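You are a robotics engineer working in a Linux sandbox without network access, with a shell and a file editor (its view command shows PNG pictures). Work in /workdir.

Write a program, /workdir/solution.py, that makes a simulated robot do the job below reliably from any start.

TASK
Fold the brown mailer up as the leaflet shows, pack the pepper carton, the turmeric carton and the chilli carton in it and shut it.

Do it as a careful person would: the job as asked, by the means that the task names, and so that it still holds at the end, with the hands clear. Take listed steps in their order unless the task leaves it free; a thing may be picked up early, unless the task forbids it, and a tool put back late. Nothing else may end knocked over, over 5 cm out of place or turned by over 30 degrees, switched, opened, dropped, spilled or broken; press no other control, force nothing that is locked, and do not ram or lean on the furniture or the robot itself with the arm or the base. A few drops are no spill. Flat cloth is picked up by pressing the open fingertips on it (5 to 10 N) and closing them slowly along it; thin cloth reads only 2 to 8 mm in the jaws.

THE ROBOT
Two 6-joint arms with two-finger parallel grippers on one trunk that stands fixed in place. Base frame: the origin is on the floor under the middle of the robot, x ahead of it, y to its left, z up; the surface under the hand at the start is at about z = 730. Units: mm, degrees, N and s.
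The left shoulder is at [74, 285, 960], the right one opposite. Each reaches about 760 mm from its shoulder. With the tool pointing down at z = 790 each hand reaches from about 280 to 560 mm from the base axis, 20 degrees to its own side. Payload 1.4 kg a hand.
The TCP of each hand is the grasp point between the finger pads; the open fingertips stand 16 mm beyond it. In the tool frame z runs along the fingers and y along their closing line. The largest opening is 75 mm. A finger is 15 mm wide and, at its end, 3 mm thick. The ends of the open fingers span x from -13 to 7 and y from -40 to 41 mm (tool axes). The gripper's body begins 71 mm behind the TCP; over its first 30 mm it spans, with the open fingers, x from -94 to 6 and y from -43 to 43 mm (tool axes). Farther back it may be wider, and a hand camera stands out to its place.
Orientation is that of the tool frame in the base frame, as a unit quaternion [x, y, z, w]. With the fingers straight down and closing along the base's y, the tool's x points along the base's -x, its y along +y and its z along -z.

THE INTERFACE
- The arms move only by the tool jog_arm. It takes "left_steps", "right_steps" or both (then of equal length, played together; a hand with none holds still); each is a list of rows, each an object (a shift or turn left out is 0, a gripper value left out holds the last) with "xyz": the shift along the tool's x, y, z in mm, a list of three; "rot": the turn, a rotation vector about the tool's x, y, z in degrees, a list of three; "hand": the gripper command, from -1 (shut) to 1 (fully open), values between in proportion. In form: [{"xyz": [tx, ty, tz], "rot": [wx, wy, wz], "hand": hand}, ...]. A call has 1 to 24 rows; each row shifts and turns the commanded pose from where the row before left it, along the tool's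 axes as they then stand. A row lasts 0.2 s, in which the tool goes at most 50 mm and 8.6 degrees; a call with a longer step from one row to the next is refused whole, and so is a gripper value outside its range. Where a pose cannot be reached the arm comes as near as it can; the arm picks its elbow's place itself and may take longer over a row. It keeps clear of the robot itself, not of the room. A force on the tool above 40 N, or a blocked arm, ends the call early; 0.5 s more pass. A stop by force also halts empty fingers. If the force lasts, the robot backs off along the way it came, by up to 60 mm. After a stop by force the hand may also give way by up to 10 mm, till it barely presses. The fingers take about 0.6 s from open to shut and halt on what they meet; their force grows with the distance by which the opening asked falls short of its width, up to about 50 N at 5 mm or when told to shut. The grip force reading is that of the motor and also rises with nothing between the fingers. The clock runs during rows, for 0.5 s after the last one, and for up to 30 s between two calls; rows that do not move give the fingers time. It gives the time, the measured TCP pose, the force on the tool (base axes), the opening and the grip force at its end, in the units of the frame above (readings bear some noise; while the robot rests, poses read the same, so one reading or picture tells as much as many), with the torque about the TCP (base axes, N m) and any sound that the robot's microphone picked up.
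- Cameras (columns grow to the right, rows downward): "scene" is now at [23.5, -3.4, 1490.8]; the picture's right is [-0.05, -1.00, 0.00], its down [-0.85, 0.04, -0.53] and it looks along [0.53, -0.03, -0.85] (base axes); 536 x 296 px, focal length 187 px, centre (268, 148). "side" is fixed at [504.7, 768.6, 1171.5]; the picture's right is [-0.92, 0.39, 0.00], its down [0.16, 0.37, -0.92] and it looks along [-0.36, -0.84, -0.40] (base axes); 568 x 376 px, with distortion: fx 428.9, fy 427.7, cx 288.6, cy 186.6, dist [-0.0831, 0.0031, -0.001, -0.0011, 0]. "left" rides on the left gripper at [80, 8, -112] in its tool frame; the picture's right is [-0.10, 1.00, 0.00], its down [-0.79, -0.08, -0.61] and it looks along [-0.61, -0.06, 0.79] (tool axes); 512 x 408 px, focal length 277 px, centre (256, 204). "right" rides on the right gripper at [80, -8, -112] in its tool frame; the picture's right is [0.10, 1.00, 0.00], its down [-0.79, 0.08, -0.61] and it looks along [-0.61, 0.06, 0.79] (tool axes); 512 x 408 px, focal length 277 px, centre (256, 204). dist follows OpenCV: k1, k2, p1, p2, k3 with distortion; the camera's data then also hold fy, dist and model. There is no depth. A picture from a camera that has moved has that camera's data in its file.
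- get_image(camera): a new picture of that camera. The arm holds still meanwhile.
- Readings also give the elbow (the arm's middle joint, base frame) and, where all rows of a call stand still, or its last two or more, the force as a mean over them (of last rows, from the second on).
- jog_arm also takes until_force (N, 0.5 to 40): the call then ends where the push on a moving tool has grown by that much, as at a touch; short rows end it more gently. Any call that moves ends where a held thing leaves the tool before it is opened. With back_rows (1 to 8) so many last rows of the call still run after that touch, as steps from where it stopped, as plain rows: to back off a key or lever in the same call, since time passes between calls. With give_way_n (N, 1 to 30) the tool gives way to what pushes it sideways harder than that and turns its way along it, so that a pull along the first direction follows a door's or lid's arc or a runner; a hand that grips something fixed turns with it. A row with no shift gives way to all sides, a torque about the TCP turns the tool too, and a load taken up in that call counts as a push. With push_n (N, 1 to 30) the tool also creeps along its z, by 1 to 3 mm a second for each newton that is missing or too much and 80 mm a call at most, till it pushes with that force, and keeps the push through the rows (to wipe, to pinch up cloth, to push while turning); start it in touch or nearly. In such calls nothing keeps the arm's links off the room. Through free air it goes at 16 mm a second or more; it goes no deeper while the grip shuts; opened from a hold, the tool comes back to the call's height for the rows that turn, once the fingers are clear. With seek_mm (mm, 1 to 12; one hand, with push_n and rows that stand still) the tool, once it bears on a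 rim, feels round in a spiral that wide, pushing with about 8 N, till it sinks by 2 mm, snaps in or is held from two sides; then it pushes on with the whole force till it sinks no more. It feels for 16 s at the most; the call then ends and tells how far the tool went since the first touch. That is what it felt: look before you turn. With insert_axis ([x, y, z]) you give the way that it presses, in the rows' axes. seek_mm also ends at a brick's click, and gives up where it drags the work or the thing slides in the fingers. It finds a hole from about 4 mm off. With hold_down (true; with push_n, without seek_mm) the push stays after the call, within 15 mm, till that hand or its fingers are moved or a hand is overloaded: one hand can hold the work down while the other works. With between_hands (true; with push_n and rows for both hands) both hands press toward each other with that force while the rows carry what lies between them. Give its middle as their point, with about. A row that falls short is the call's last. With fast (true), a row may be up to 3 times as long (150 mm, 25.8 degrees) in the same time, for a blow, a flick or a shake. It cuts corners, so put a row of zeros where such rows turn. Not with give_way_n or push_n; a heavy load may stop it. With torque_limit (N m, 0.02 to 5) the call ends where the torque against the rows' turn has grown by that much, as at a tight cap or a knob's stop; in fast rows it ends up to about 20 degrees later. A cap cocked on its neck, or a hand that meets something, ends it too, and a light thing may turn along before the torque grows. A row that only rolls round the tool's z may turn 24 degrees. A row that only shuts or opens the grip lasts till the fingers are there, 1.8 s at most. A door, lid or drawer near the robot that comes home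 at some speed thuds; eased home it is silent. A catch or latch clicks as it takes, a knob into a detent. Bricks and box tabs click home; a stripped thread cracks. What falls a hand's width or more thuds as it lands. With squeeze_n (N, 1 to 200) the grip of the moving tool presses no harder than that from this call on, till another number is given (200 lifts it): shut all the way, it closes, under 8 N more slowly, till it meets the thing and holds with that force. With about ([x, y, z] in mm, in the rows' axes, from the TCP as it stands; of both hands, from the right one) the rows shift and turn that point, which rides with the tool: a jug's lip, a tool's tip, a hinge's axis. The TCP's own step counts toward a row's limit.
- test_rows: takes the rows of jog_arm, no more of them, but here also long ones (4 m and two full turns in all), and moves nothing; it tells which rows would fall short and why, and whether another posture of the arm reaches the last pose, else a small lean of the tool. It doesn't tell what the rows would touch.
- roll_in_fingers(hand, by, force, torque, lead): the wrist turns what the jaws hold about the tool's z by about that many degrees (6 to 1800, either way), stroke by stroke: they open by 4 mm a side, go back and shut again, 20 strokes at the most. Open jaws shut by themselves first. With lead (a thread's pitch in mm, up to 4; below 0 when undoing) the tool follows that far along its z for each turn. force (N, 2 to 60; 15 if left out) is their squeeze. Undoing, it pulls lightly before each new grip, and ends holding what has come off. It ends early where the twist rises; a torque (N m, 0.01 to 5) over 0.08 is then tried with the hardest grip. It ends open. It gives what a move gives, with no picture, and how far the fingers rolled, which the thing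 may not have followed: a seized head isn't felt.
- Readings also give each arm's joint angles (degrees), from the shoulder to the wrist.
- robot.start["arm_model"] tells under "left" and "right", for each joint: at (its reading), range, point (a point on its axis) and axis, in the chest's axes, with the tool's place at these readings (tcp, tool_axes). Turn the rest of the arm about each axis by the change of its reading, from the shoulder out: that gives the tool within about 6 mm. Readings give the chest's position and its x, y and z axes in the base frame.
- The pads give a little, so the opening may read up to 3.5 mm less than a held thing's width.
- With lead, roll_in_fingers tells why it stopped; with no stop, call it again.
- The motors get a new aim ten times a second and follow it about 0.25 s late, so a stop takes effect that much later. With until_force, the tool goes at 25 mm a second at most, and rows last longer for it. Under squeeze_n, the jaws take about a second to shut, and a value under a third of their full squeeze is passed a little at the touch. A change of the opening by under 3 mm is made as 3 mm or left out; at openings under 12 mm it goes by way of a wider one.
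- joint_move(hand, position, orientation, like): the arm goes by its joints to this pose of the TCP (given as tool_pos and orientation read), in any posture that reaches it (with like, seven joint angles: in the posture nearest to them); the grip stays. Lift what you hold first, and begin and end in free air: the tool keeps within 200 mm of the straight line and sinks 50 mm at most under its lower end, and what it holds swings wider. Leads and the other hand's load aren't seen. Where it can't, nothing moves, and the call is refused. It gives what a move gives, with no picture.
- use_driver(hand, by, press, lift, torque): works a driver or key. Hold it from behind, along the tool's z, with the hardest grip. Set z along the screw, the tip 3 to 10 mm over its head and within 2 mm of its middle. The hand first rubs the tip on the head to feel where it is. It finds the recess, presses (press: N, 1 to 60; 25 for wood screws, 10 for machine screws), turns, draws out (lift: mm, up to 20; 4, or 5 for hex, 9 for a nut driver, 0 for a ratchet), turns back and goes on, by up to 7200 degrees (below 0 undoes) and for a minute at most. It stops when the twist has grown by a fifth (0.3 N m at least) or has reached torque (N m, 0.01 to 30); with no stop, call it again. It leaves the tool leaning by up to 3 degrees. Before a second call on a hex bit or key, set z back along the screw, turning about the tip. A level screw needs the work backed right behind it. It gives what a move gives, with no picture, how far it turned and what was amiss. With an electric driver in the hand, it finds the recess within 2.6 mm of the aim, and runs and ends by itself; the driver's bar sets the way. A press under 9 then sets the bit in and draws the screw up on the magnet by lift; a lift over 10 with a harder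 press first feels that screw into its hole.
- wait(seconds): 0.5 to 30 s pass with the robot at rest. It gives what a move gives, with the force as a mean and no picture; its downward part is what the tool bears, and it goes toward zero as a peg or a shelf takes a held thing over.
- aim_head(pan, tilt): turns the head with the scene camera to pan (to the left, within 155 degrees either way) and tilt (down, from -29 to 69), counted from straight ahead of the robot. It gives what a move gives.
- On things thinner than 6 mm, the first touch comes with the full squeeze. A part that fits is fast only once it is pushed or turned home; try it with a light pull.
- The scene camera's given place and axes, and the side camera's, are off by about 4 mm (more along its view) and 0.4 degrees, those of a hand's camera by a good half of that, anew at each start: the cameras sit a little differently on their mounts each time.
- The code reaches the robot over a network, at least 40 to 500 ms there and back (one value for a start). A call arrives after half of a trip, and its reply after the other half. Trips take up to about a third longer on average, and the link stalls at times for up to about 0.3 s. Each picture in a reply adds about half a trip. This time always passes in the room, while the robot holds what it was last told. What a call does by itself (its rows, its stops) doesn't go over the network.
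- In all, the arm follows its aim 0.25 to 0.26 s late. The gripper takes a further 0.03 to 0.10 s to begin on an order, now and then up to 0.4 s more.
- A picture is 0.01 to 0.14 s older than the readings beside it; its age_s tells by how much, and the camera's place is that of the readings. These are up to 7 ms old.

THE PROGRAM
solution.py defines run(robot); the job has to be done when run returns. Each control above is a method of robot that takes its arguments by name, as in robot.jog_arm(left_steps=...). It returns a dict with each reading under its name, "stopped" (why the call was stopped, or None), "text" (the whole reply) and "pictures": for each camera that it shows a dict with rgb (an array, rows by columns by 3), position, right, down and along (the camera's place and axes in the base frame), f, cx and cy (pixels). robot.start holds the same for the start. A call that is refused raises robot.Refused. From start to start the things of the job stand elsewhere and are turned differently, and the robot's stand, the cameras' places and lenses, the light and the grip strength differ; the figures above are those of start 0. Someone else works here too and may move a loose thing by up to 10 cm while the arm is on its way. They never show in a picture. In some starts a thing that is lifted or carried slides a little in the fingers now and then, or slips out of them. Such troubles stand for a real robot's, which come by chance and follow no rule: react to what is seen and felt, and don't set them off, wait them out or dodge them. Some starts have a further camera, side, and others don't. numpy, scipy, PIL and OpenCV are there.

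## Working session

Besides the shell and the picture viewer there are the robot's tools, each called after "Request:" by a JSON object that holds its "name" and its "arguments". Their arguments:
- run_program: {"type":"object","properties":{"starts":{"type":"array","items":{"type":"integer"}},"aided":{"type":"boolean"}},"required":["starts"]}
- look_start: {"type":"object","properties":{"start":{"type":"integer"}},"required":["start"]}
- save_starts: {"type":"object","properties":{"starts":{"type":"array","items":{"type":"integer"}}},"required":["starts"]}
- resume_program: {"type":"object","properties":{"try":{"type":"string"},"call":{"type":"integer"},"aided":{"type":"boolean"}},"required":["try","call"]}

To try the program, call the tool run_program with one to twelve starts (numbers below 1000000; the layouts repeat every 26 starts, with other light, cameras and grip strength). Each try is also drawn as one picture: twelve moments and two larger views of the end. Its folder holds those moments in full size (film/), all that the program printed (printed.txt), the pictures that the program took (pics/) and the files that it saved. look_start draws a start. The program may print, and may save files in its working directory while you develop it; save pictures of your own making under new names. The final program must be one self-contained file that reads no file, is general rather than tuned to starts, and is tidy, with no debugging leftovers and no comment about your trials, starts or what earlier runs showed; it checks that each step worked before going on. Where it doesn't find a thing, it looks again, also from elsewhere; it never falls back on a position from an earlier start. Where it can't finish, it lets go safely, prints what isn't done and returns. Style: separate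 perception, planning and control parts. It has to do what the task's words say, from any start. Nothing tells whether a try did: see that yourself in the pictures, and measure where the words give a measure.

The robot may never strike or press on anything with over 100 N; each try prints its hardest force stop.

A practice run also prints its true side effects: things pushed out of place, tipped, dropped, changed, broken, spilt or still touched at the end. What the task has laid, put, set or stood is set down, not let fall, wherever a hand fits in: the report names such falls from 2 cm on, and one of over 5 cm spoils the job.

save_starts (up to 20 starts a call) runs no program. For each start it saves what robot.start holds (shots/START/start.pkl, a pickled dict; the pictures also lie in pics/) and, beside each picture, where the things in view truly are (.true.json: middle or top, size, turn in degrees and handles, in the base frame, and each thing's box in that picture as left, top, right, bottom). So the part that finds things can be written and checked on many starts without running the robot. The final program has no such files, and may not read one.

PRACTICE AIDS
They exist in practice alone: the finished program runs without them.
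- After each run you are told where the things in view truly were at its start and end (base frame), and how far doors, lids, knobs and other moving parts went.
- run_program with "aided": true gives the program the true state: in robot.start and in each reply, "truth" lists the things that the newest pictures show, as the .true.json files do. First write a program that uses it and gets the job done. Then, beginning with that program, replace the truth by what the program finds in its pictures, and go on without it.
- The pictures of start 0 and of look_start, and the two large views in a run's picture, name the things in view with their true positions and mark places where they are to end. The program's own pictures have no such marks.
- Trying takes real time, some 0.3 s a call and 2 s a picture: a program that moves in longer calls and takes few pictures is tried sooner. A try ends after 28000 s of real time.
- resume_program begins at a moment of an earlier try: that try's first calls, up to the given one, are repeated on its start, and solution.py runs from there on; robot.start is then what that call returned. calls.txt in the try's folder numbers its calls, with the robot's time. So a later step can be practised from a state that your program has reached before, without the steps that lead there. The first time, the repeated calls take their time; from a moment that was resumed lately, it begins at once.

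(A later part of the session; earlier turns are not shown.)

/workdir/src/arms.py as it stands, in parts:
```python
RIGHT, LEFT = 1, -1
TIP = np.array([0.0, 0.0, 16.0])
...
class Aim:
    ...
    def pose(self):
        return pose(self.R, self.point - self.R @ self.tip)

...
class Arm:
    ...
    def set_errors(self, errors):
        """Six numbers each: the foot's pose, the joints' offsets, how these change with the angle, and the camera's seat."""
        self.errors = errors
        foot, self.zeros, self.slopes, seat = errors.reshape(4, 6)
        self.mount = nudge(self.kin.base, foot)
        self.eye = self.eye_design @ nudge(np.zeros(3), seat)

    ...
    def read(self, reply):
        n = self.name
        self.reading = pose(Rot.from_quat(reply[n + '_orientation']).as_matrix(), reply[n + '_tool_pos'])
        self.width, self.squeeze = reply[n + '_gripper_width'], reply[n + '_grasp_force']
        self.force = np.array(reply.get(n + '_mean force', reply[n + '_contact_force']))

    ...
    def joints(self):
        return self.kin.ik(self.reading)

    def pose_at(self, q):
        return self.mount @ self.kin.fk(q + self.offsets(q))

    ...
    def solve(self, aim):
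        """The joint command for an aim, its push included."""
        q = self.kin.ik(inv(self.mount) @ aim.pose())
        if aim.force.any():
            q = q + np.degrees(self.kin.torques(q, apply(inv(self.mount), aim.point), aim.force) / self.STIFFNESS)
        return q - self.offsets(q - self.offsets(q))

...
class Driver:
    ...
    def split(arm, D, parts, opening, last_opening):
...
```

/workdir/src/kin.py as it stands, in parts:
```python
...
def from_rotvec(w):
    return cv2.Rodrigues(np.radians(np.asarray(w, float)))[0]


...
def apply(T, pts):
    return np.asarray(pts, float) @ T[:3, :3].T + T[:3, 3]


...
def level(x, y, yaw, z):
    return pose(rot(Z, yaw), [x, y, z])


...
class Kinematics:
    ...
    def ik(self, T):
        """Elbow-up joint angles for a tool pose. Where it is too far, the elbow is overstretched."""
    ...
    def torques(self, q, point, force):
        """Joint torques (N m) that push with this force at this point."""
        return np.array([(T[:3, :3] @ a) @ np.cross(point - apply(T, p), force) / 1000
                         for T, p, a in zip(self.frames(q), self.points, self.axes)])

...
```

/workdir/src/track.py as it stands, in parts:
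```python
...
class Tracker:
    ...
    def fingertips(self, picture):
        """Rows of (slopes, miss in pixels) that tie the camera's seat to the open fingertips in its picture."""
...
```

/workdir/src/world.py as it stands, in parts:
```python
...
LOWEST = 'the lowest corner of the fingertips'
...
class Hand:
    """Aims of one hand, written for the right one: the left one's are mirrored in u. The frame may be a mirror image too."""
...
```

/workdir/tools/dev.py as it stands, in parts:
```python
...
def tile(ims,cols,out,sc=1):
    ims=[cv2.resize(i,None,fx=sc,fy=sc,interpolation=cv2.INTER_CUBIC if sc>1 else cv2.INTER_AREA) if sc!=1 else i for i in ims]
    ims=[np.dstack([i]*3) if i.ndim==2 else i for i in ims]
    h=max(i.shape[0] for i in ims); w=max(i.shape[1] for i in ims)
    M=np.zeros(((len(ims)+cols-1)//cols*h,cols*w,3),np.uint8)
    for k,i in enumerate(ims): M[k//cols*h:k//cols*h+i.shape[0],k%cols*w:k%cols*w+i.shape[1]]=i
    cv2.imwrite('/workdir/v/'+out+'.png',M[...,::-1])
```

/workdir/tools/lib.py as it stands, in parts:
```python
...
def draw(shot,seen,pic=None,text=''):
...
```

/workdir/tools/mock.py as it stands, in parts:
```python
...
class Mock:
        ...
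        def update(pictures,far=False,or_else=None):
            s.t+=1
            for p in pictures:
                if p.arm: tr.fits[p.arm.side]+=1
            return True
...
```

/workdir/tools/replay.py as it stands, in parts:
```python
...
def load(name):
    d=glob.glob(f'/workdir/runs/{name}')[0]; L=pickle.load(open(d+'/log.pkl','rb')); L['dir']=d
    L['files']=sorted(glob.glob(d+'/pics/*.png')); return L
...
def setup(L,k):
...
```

```bash
cd /workdir; head -14 runs/055_start108/trace.txt | cut -c1-160; cat tools/lib.py | head -50; cat > /tmp/r108.py <<'Q'
from replay import *
L=load('055_start108'); ims=[]
for k in range(0,7):
    tr,w,pics,look=setup(L,k); ok=tr.update(pics); print(k,[p.arm and p.arm.name for p in pics],round(tr.share,2))
    for p in pics:
        if p.arm and p.arm.side==LEFT:
            print('  tips',len(tr.fingertips(p)),p.arm.errors.round(1))
            seen=[s for s in tr.sightings if s.picture is p]; ims.append(draw(p.shot,seen[0],p,f'{tr.share:.2f}'))
tr,w,pics,look=setup(L,12); tr.update(pics)
for p in pics:
    seen=[s for s in tr.sightings if s.picture is p]; ims.append(draw(p.shot,seen[0],p,f'{tr.share:.2f}'))
print(tr.arms[LEFT].errors.round(1))
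tile(ims[:4] if len(ims)<5 else ims[:3]+ims[-1:],2,'a')
Q
tools/py /tmp/r108.py
```

```text
#0 0s == looking for the blank
#1 3s survey/reach M472,-66,-45
#3 4s look0 s 0.70 0.1s dM[ 6.1  1.2 -0. ]
#4 4s look1 r 0.33 REJECTED 0.2s
#5 4s look2 l 0.72 0.1s dM[5.8 1.3 0. ]
#6 11s go_to_view/reach M472,-66,-45
#8 11s look3 r 0.64 0.2s dM[5.9 1.4 0. ]
#8 11s look4 l 0.83 0.1s dM[5.8 1.6 0. ]
#9 14s go_to_view/reach M472,-66,-45
#11 14s look5 r 0.70 0.1s dM[5.8 1.6 0.1]
#11 14s look6 l 0.78 0.1s dM[5.8 1.7 0.1]
#11 14s cartons pepper ~4 at[397. 173.] d[ 3.1 -3.5 -2. ] turmeric ~1 at[ 610. -318.] d[ 0.4  0.2 -1. ] chilli ~2 at[ 689. -200.] d[ 4.3 -1.  -1. ]
#11 14s == folding the front wall up
#11 14s == clearing the board
import sys,pickle,glob,json,time,os
sys.path.insert(0,'/workdir/tools')
from dev import tile
for _f in ('kin','blank','solid','arms','world','pic','track','cartons','route','stage','strokes','job'):
    if os.path.exists(f'/workdir/src/{_f}.py'): exec(compile(open(f'/workdir/src/{_f}.py').read(),_f,'exec'),globals())
np.set_printoptions(suppress=True,precision=1,linewidth=170)
TRUE_NAMES = {'front wall': 'front', 'back wall': 'back', 'lid': 'lid', 'tuck flap': 'tuck'}
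for _s in ('left', 'right'):
    for _a, _b in (('front ear', 'fear'), ('back ear', 'bear'), ('lid wing', 'wing'), ('outer wall', 'outer'), ('wall top', 'top'), ('inner wall', 'inner')):
        TRUE_NAMES[f'{_s} {_a}'] = _b + _s[0].upper()
def shots(name):
    """yields (camera, shot, last reply with readings, things so far, fresh names)"""
    L=pickle.load(open(glob.glob(f'/workdir/runs/{name}/log.pkl')[0],'rb')); st=L['start']; last=st
    things={t['name']:t for t in st.get('truth') or []}; out=[]
    for e in L['log']:
        r=e['reply']
        if 'time' in r: last=r
        things={**things,**{t['name']:t for t in r.get('truth') or []}}
        if e['call']=='get_image': out.append((e['args']['camera'],r['pictures'][e['args']['camera']],last,things,{t['name'] for t in r.get('truth') or []}))
    return st,out
def tpose(t,z=None): return level(t['centre'][0],t['centre'][1],t['yaw'],z or t['centre'][2])
def tangles(things): return {TRUE_NAMES[n[13:]]:t['now'] for n,t in things.items() if 'now' in t and n[13:] in TRUE_NAMES}
def perr(A,B): D=inv(B)@A; return np.r_[D[:2,3],wrap(heading(D))]
def draw(shot,seen,pic=None,text=''):
    im=shot['rgb'].copy()
    if pic is not None: im=(im*(.5+.5*pic.free[...,None])).astype(np.uint8)
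    if len(seen.index):
        for p,n,s in zip(seen.pixels,seen.normals,seen.support()):
            d=np.array([-n[1],n[0]])*4
            cv2.line(im,tuple(np.int32((p-d)*16)),tuple(np.int32((p+d)*16)),(0,0,255) if s>.4 else (255,0,0),1,cv2.LINE_AA,4)
    cv2.putText(im,text,(4,14),0,.45,(255,255,255),1,cv2.LINE_AA)
    return im
0 [None] 0.7
1 ['right'] 0.33
2 ['left'] 0.72
  tips 2 [-0.  -0.1  0.   0.  -3.2 -1.2 -0.1 -0.2  0.3 -2.1 -1.6  1.2  0.   0.1  0.  -0.4 -0.  -0.1 -0.1 -0.2 -0.2 -2.7  1.2 -3.5]
3 ['right'] 0.64
4 ['left'] 0.82
  tips 2 [ 0.3 -0.6  0.2  2.6 -4.9 -1.2 -0.4  0.8  0.3 -2.1 -1.6  0.5 -0.   0.4 -0.1 -0.3  0.5 -0.3 -0.2 -0.2 -0.2 -2.8  0.8 -3.7]
5 ['right'] 0.7
6 ['left'] 0.78
  tips 2 [ 0.3 -0.6  0.2  1.2 -5.3 -1.6 -0.4  1.1 -0.1 -1.9 -1.6  0.4 -0.   0.5 -0.1 -0.1  0.4 -0.4 -0.2 -0.1 -0.3 -2.7  0.7 -3.1]
[ 0.5 -0.7  0.1  2.5 -3.8 -2.1 -0.2  1.   0.  -1.9 -1.6  0.8 -0.1  0.   0.1 -0.2  0.3 -0.2 -0.3 -0.  -0.3 -2.8  0.3 -3. ]
```

View /workdir/v/a.png

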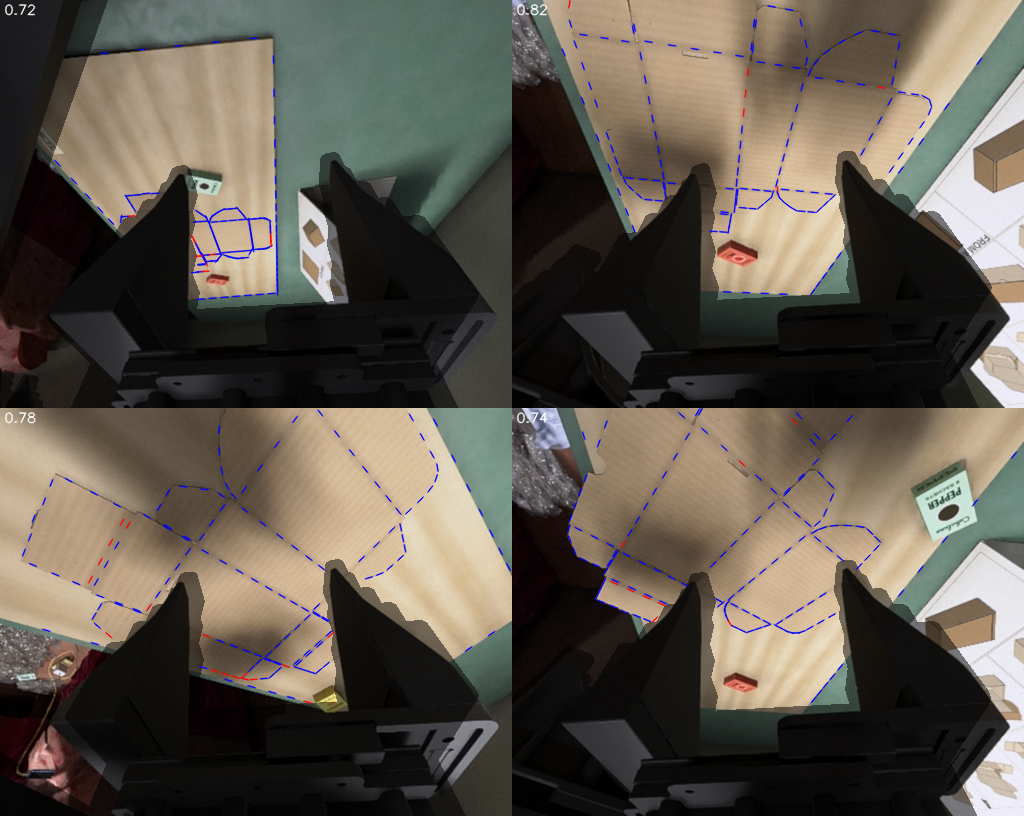

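```bash
cd /workdir; sed -n 15,24p runs/055_start108/trace.txt | cut -c1-160; cat > /tmp/r108.py <<'Q'
from replay import *
ims=[]
for name in sorted(glob.glob('/workdir/runs/055*')+glob.glob('/workdir/runs/054*')):
    L=load(name.split('/')[-1]); out=name[-12:]
    k=min(12,len(L['looks'])-1)
    tr,w,pics,look=setup(L,k)
    for s in (RIGHT,LEFT):
        a=tr.arms[s]
        # sigma of tip height at a drag posture
        aim=Hand(level(390,-s*100,-90,741),s,(7,-6),-70,LOWEST)(0,0,1); q=a.solve(aim); e=a.errors.copy(); J=[]
        for i in range(24):
            a.set_errors(e+np.eye(24)[i]); J.append(apply(a.pose_at(q),aim.tip)[2]-aim.point[2])
        a.set_errors(e); J=np.array(J); C=tr.cov[tr.ARM[s],tr.ARM[s]]
        out+=f' | seat {e[18:]} sz {np.sqrt(J@C@J):.1f}'
    print(out)
Q
tools/py /tmp/r108.py
```

```text
#12 22s pull_carton/reach M472,-66,-45
#13 22s cartons pepper ~1 at[397. 173.] d[ 9.  -8.1 -0.5]
#14 24s pull_carton/reach M472,-66,-45
#15 25s clear_way/pull_carton M472,-66,-45 |l [224  65   6] F[0 0 1] w28
#16 27s clear_way/pull_carton M472,-66,-45 |l [219  87   7] F[ 2 -1  1] w28
#17 29s clear_way/pull_carton M472,-66,-45 |l [205 184   6] F[ 2 -3  1] w28
#18 31s clear_way/pull_carton M472,-66,-45 |l [207 179  62] F[-0 -0 -2] w61
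#19 31s cartons pepper ~1 at[483. 225.] d[ 7.1 -8.7 -2.2]
#19 31s == laying the blank straight
#20 34s drag/reach M472,-66,-45
054_start103 | seat [ 0.1 -0.1  0.1  0.1 -1.5 -3.5] sz 2.6 | seat [ 0.   0.   0.  -1.  -1.7  1.2] sz 2.8
/054_start79 | seat [-0.2  0.1 -0.   1.4  0.4  2.6] sz 2.4 | seat [-0.1  0.   0.1 -1.2  0.8 -1.8] sz 2.5
/054_start81 | seat [-0.1  0.1  0.   1.2 -0.7 -2.6] sz 2.0 | seat [ 0.2  0.  -0.  -1.  -0.5 -2.9] sz 1.6
/054_start82 | seat [-0.1 -0.1  0.  -0.2 -0.6 -2.5] sz 1.9 | seat [-0.2 -0.  -0.1 -1.7  1.9 -5.6] sz 1.6
/054_start87 | seat [-0.1  0.1 -0.   2.7 -0.5 -0.2] sz 1.8 | seat [ 0.  -0.   0.  -1.6 -2.  -5.8] sz 1.6
/054_start89 | seat [-0.2 -0.3  0.  -1.2  1.3 -1.2] sz 2.5 | seat [ 0.1  0.  -0.2  0.7 -1.5  0.2] sz 1.8
/054_start90 | seat [-0.2 -0.1 -0.  -0.6  0.6 -5. ] sz 1.6 | seat [-0.   0.2  0.1 -0.3 -0.4  6. ] sz 2.7
/054_start93 | seat [-0.1 -0.1  0.1 -0.3 -0.1 -0.5] sz 1.5 | seat [-0.  -0.1 -0.  -1.2  0.7 -1.3] sz 2.9
/054_start94 | seat [-0.2 -0.1 -0.2  0.1 -1.5  0.4] sz 2.6 | seat [-0.4 -0.  -0.  -1.6  2.4  7. ] sz 2.7
/054_start95 | seat [-0.1 -0.1  0.   0.7 -1.2  0.1] sz 1.5 | seat [ 0.2  0.2 -0.   0.8 -1.8 -0.4] sz 2.5
/054_start97 | seat [-0.4 -0.2 -0.   0.1  1.2 -2.5] sz 1.6 | seat [ 0.   0.2 -0.   1.  -0.5  0.2] sz 2.1
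/054_start99 | seat [-0.3 -0.2  0.  -1.   0.7 -1.8] sz 1.6 | seat [ 0.1  0.1  0.  -0.8 -1.1 -3.6] sz 1.9
055_start106 | seat [-0.2 -0.2 -0.1  0.   0.6  3.7] sz 1.9 | seat [-0.1 -0.  -0.  -0.2  1.1 -0.3] sz 1.6
055_start108 | seat [-0.1 -0.1  0.  -0.6  0.5 -5.2] sz 2.4 | seat [-0.2 -0.  -0.3 -2.8  0.3 -3.1] sz 1.6
055_start110 | seat [ 0.  -0.   0.   1.1 -0.6 -3.6] sz 1.7 | seat [-0.1  0.2 -0.   1.  -0.8 -3.8] sz 1.6
055_start113 | seat [-0.2 -0.4  0.1 -1.4  0.9  1.3] sz 1.8 | seat [-0.2  0.3  0.1  1.   0.5 -7.3] sz 1.6
055_start116 | seat [-0.1  0.1 -0.1  0.8 -0.  -1.8] sz 2.7 | seat [-0.1  0.2  0.1 -0.9 -1.5 -2.2] sz 2.3
055_start118 | seat [-0.1 -0.2 -0.   0.2 -1.2  2.1] sz 2.4 | seat [ 0.   0.3  0.1  1.3  0.1 -0.1] sz 1.7
055_start122 | seat [-0.2 -0.2  0.   0.2 -0.5  1.2] sz 1.8 | seat [ 0.2  0.3  0.  -1.7 -0.4  2.5] sz 1.3
055_start124 | seat [ 0.  -0.  -0.1  2.3  0.7  0.5] sz 1.9 | seat [ 0.   0.  -0.1 -0.6 -1.3 -5.1] sz 1.7
055_start126 | seat [-0.2 -0.2 -0.  -0.4  0.8 -4.1] sz 1.8 | seat [-0.2  0.1 -0.  -0.1 -0.1 -2.7] sz 1.7
/055_start26 | seat [ 0.  -0.1  0.1  1.1 -2.   1.9] sz 2.2 | seat [ 0.1  0.1  0.  -1.4 -1.6 -0.1] sz 2.8
/055_start52 | seat [-0.   0.  -0.   0.7  0.9 -2.2] sz 3.2 | seat [-0.1  0.2  0.1  0.3 -0.6 -1.8] sz 2.8
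/055_start75 | seat [-0.1 -0.1 -0.1  0.6 -0.6  2.8] sz 2.0 | seat [-0.  -0.   0.  -1.7  1.   0.4] sz 1.6
```

```bash
cd /workdir; cat > /tmp/k.py <<'Q'
from replay import *
for name,calls in (('055_start52',(21,22,29,30,38,39,46,47,54,55,62,72,73,75,76)),('055_start26',(51,52,61,62,65))):
    L=load(name); tr,w,pics,look=setup(L,6); arms=tr.arms
    cmd={s:pose(Rot.from_quat(L['start'][a.name+'_orientation']).as_matrix(),L['start'][a.name+'_tool_pos']) for s,a in arms.items()}
    for n,e in enumerate(L['log'],1):
        if e['call']!='jog_arm': continue
        r=e['reply']
        for s,a in arms.items():
            for row in e['args'].get(a.name+'_steps') or []: cmd[s]=cmd[s]@pose(from_rotvec(row['rot']),row['xyz'])
            a.read(r)
            if r['stopped'] or any('out of reach' in k for k in r): cmd[s]=a.reading.copy()
        if n in calls:
            out=f'{n}'
            for s,a in arms.items():
                q,qc=a.joints(),a.kin.ik(cmd[s]); p=apply(a.reading,TIP); d=apply(cmd[s],TIP)-p
                A=np.column_stack([a.kin.torques(q,p,f) for f in np.eye(3)]); tau=np.radians(qc-q)*a.STIFFNESS
                F=np.linalg.lstsq(A,tau,rcond=None)[0]; C=A.T@np.diag(1/a.STIFFNESS)@A*1000
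                out+=f' |{a.name[0]} off{d} read{a.force} C@read{-C@a.force} dq{(qc-q)} '
            print(out)
Q
tools/py /tmp/k.py | sed 's/\.[0-9]//g; s/\. / /g; s/  */ /g'
```

```text
21 |r off[28 15 -4] read[-6 -5 11] C@read[24 15 -5] dq[ 0 0 -0 -7 0 0] |l off[-24 9 -4] read[ 5 -1 8] C@read[-23 12 -8] dq[ 0 0 0 4 -1 0] 
22 |r off[28 15 -5] read[-6 -4 11] C@read[22 12 -6] dq[ 0 0 -0 -7 0 0] |l off[-22 9 -4] read[ 4 -2 6] C@read[-21 14 -7] dq[ 0 0 0 3 -1 0] 
29 |r off[30 13 -3] read[-6 -2 10 ] C@read[21 10 -4] dq[ 0 0 -0 -6 1 -0] |l off[-20 2 -4] read[ 4 -0 5] C@read[-16 7 -5] dq[ 0 0 0 2 -2 1] 
30 |r off[32 14 -4] read[-6 -2 10] C@read[23 10 -5] dq[-0 0 -0 -7 1 -1 ] |l off[-18 3 -3] read[ 3 -0 7] C@read[-14 7 -5] dq[ 0 0 0 2 -2 1] 
38 |r off[24 8 -2] read[-6 -0 10] C@read[20 6 -3] dq[-0 0 -0 -5 1 -1 ] |l off[-21 5 -4] read[ 5 -1 5] C@read[-21 12 -7] dq[ 0 0 0 3 -3 1] 
39 |r off[28 11 -3] read[-7 -0 12 ] C@read[24 6 -4] dq[-0 0 -0 -6 1 -1] |l off[-21 6 -4.] read[ 4 -1 4] C@read[-16 11 -5] dq[ 0 0 0 3 -2 1] 
46 |r off[34 13 -3] read[-8 -3 9] C@read[31 11 -4] dq[-0 0 -0 -7 1 -0] |l off[-20 8 -5 ] read[ 5 -0 7] C@read[-24 11 -8] dq[ 0 0 0 3 -1 0] 
47 |r off[33 12 -5] read[-8 -2 9] C@read[29 9 -5] dq[-0 0 -0 -7 1 -0] |l off[-22 8 -4] read[ 5 -0 8] C@read[-21 10 -7] dq[ 0 0 0 3 -1 0] 
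54 |r off[30 11 -4] read[-7 -2 9] C@read[29 9 -5] dq[ 0 0 -0 -7 0 -0] |l off[-11 10 -4] read[ 3 -1 8] C@read[-17 12 -8] dq[ 0 0 0 2 1 -0] 
55 |r off[32 13 -6 ] read[-7 -2 11] C@read[26 8 -7] dq[ 0 0 -0 -7 0 -0] |l off[-13 11 -4] read[ 3 -3 7] C@read[-19 17 -9] dq[ 0 0 0 2 0 -0] 
62 |r off[27 12 -5] read[-7 -4 13] C@read[26 11 -7] dq[ 0 0 -0 -6 0 0] |l off[-13 9 -4] read[ 3 -2 6] C@read[-17 12 -7] dq[-0 0 0 2 0 -0] 
72 |r off[-1 0 -4] read[-1 -1 12] C@read[ 0 -0 -7] dq[ 0 0 0 -0 0 0] |l off[-8 4 -4] read[ 2 -0 8 ] C@read[-12 6 -7 ] dq[0 0 0 0 0 0] 
73 |r off[ 0 3 -4] read[-2 -3 13] C@read[ 4 6 -6] dq[ 0 0 0 -1 -0 0] |l off[-13 5 -4] read[4 0 8] C@read[-20 6 -8] dq[0 0 1 1 0 0] 
75 |r off[ 3 9 -4] read[-2 -3 13] C@read[ 6 7 -7 ] dq[ 0 0 0 -2 -0 1] |l off[-19 8 -5 ] read[ 5 -1 7] C@read[-25 10 -10 ] dq[ 0 0 0 3 -0 0] 
76 |r off[ 5 11 -4] read[-2 -5 12] C@read[ 7 11 -6 ] dq[ 0 0 -0 -2 -1 1] |l off[-21 9 -5] read[ 5 -0 7] C@read[-26 9 -10 ] dq[ 0 0 1 3 -0 0] 
51 |r off[-16 -3 -1 ] read[ 6 0 13] C@read[-25 -11 -9] dq[ 0 -0 0 2 -2 1 ] |l off[25 3 -0] read[-9 0 15] C@read[29 -3 -5] dq[-0 -0 0 -4 4 -1] 
52 |r off[-15 -8 -1] read[ 6 2 10] C@read[-28 -18 -9] dq[ 0 0 0 3 -0 0] |l off[ 4 9 -3] read[-7 1 8] C@read[24 -6 -0] dq[-0 0 0 -0 2 -1 ] 
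61 |r off[-4 -8 -0] read[ 3 -0 24] C@read[-19 -14 -15] dq[ 0 -0 0 1 1 -0] |l off[-27 13 -5] read[-1 0 1] C@read[ 6 -1 1 ] dq[-0 0 0 5 0 0] 
62 |r off[ -5 -12 -0] read[ 4 0 23] C@read[-24 -19 -16] dq[ 0 -0 0 2 2 -0] |l off[-37 17 -4] read[ 3 -1 2] C@read[-15 7 -6] dq[-0 -0 0 7 -0 0] 
65 |r off[-11 -20 -0] read[ 5 2 16] C@read[-29 -23 -15] dq[ 0 -0 0 4 3 -1] |l off[-39 18 -4 ] read[ 3 -1 1] C@read[-14 7 -5] dq[-0 -0 0 8 0 0] 
```

```bash
cd /workdir; ls; wc -l src/*.py; ls runs | tail -15; cat tools/mk.sh
```

```text
old
pics
runs
shots
solution.py
src
start0
tools
v
   222 src/arms.py
    58 src/blank.py
   108 src/cartons.py
   590 src/job.py
   151 src/kin.py
     9 src/main.py
   123 src/pic.py
    99 src/route.py
    71 src/solid.py
   221 src/stage.py
   195 src/strokes.py
   368 src/track.py
   108 src/world.py
   188 src/x_dev.py
  2511 total
054_start95
054_start97
054_start99
055_start106
055_start108
055_start110
055_start113
055_start116
055_start118
055_start122
055_start124
055_start126
055_start26
055_start52
055_start75
#!/bin/bash
# mk.sh: final program.  mk.sh dev [STOP] [run:call ...]: with the practice wrapper
cd /workdir
parts="src/kin.py src/blank.py src/solid.py src/arms.py src/world.py src/pic.py src/track.py src/cartons.py src/route.py src/stage.py src/strokes.py src/job.py"
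if [ "$1" = dev ]; then
python3 - "${@:2}" > /tmp/x_head.py <<'Q'
import sys,glob,pickle,zlib
stop=sys.argv[1] if len(sys.argv)>1 and sys.argv[1]!='-' else ''
S=[]
for a in sys.argv[2:]:
    r,c=a.split(':'); S.append(pickle.load(open(glob.glob(f'/workdir/runs/{r}/cp_{int(c):03d}.pkl')[0],'rb')))
print(f'\nEXPERIMENT=None\nSTOP={stop!r}\nRESUME={zlib.compress(pickle.dumps(S)).hex() if S else ""!r}')
Q
cat $parts /tmp/x_head.py src/x_dev.py $EXP > solution.py
else cat $parts src/main.py > solution.py; fi
python3 -c "import ast;ast.parse(open('/workdir/solution.py').read())"; date
```

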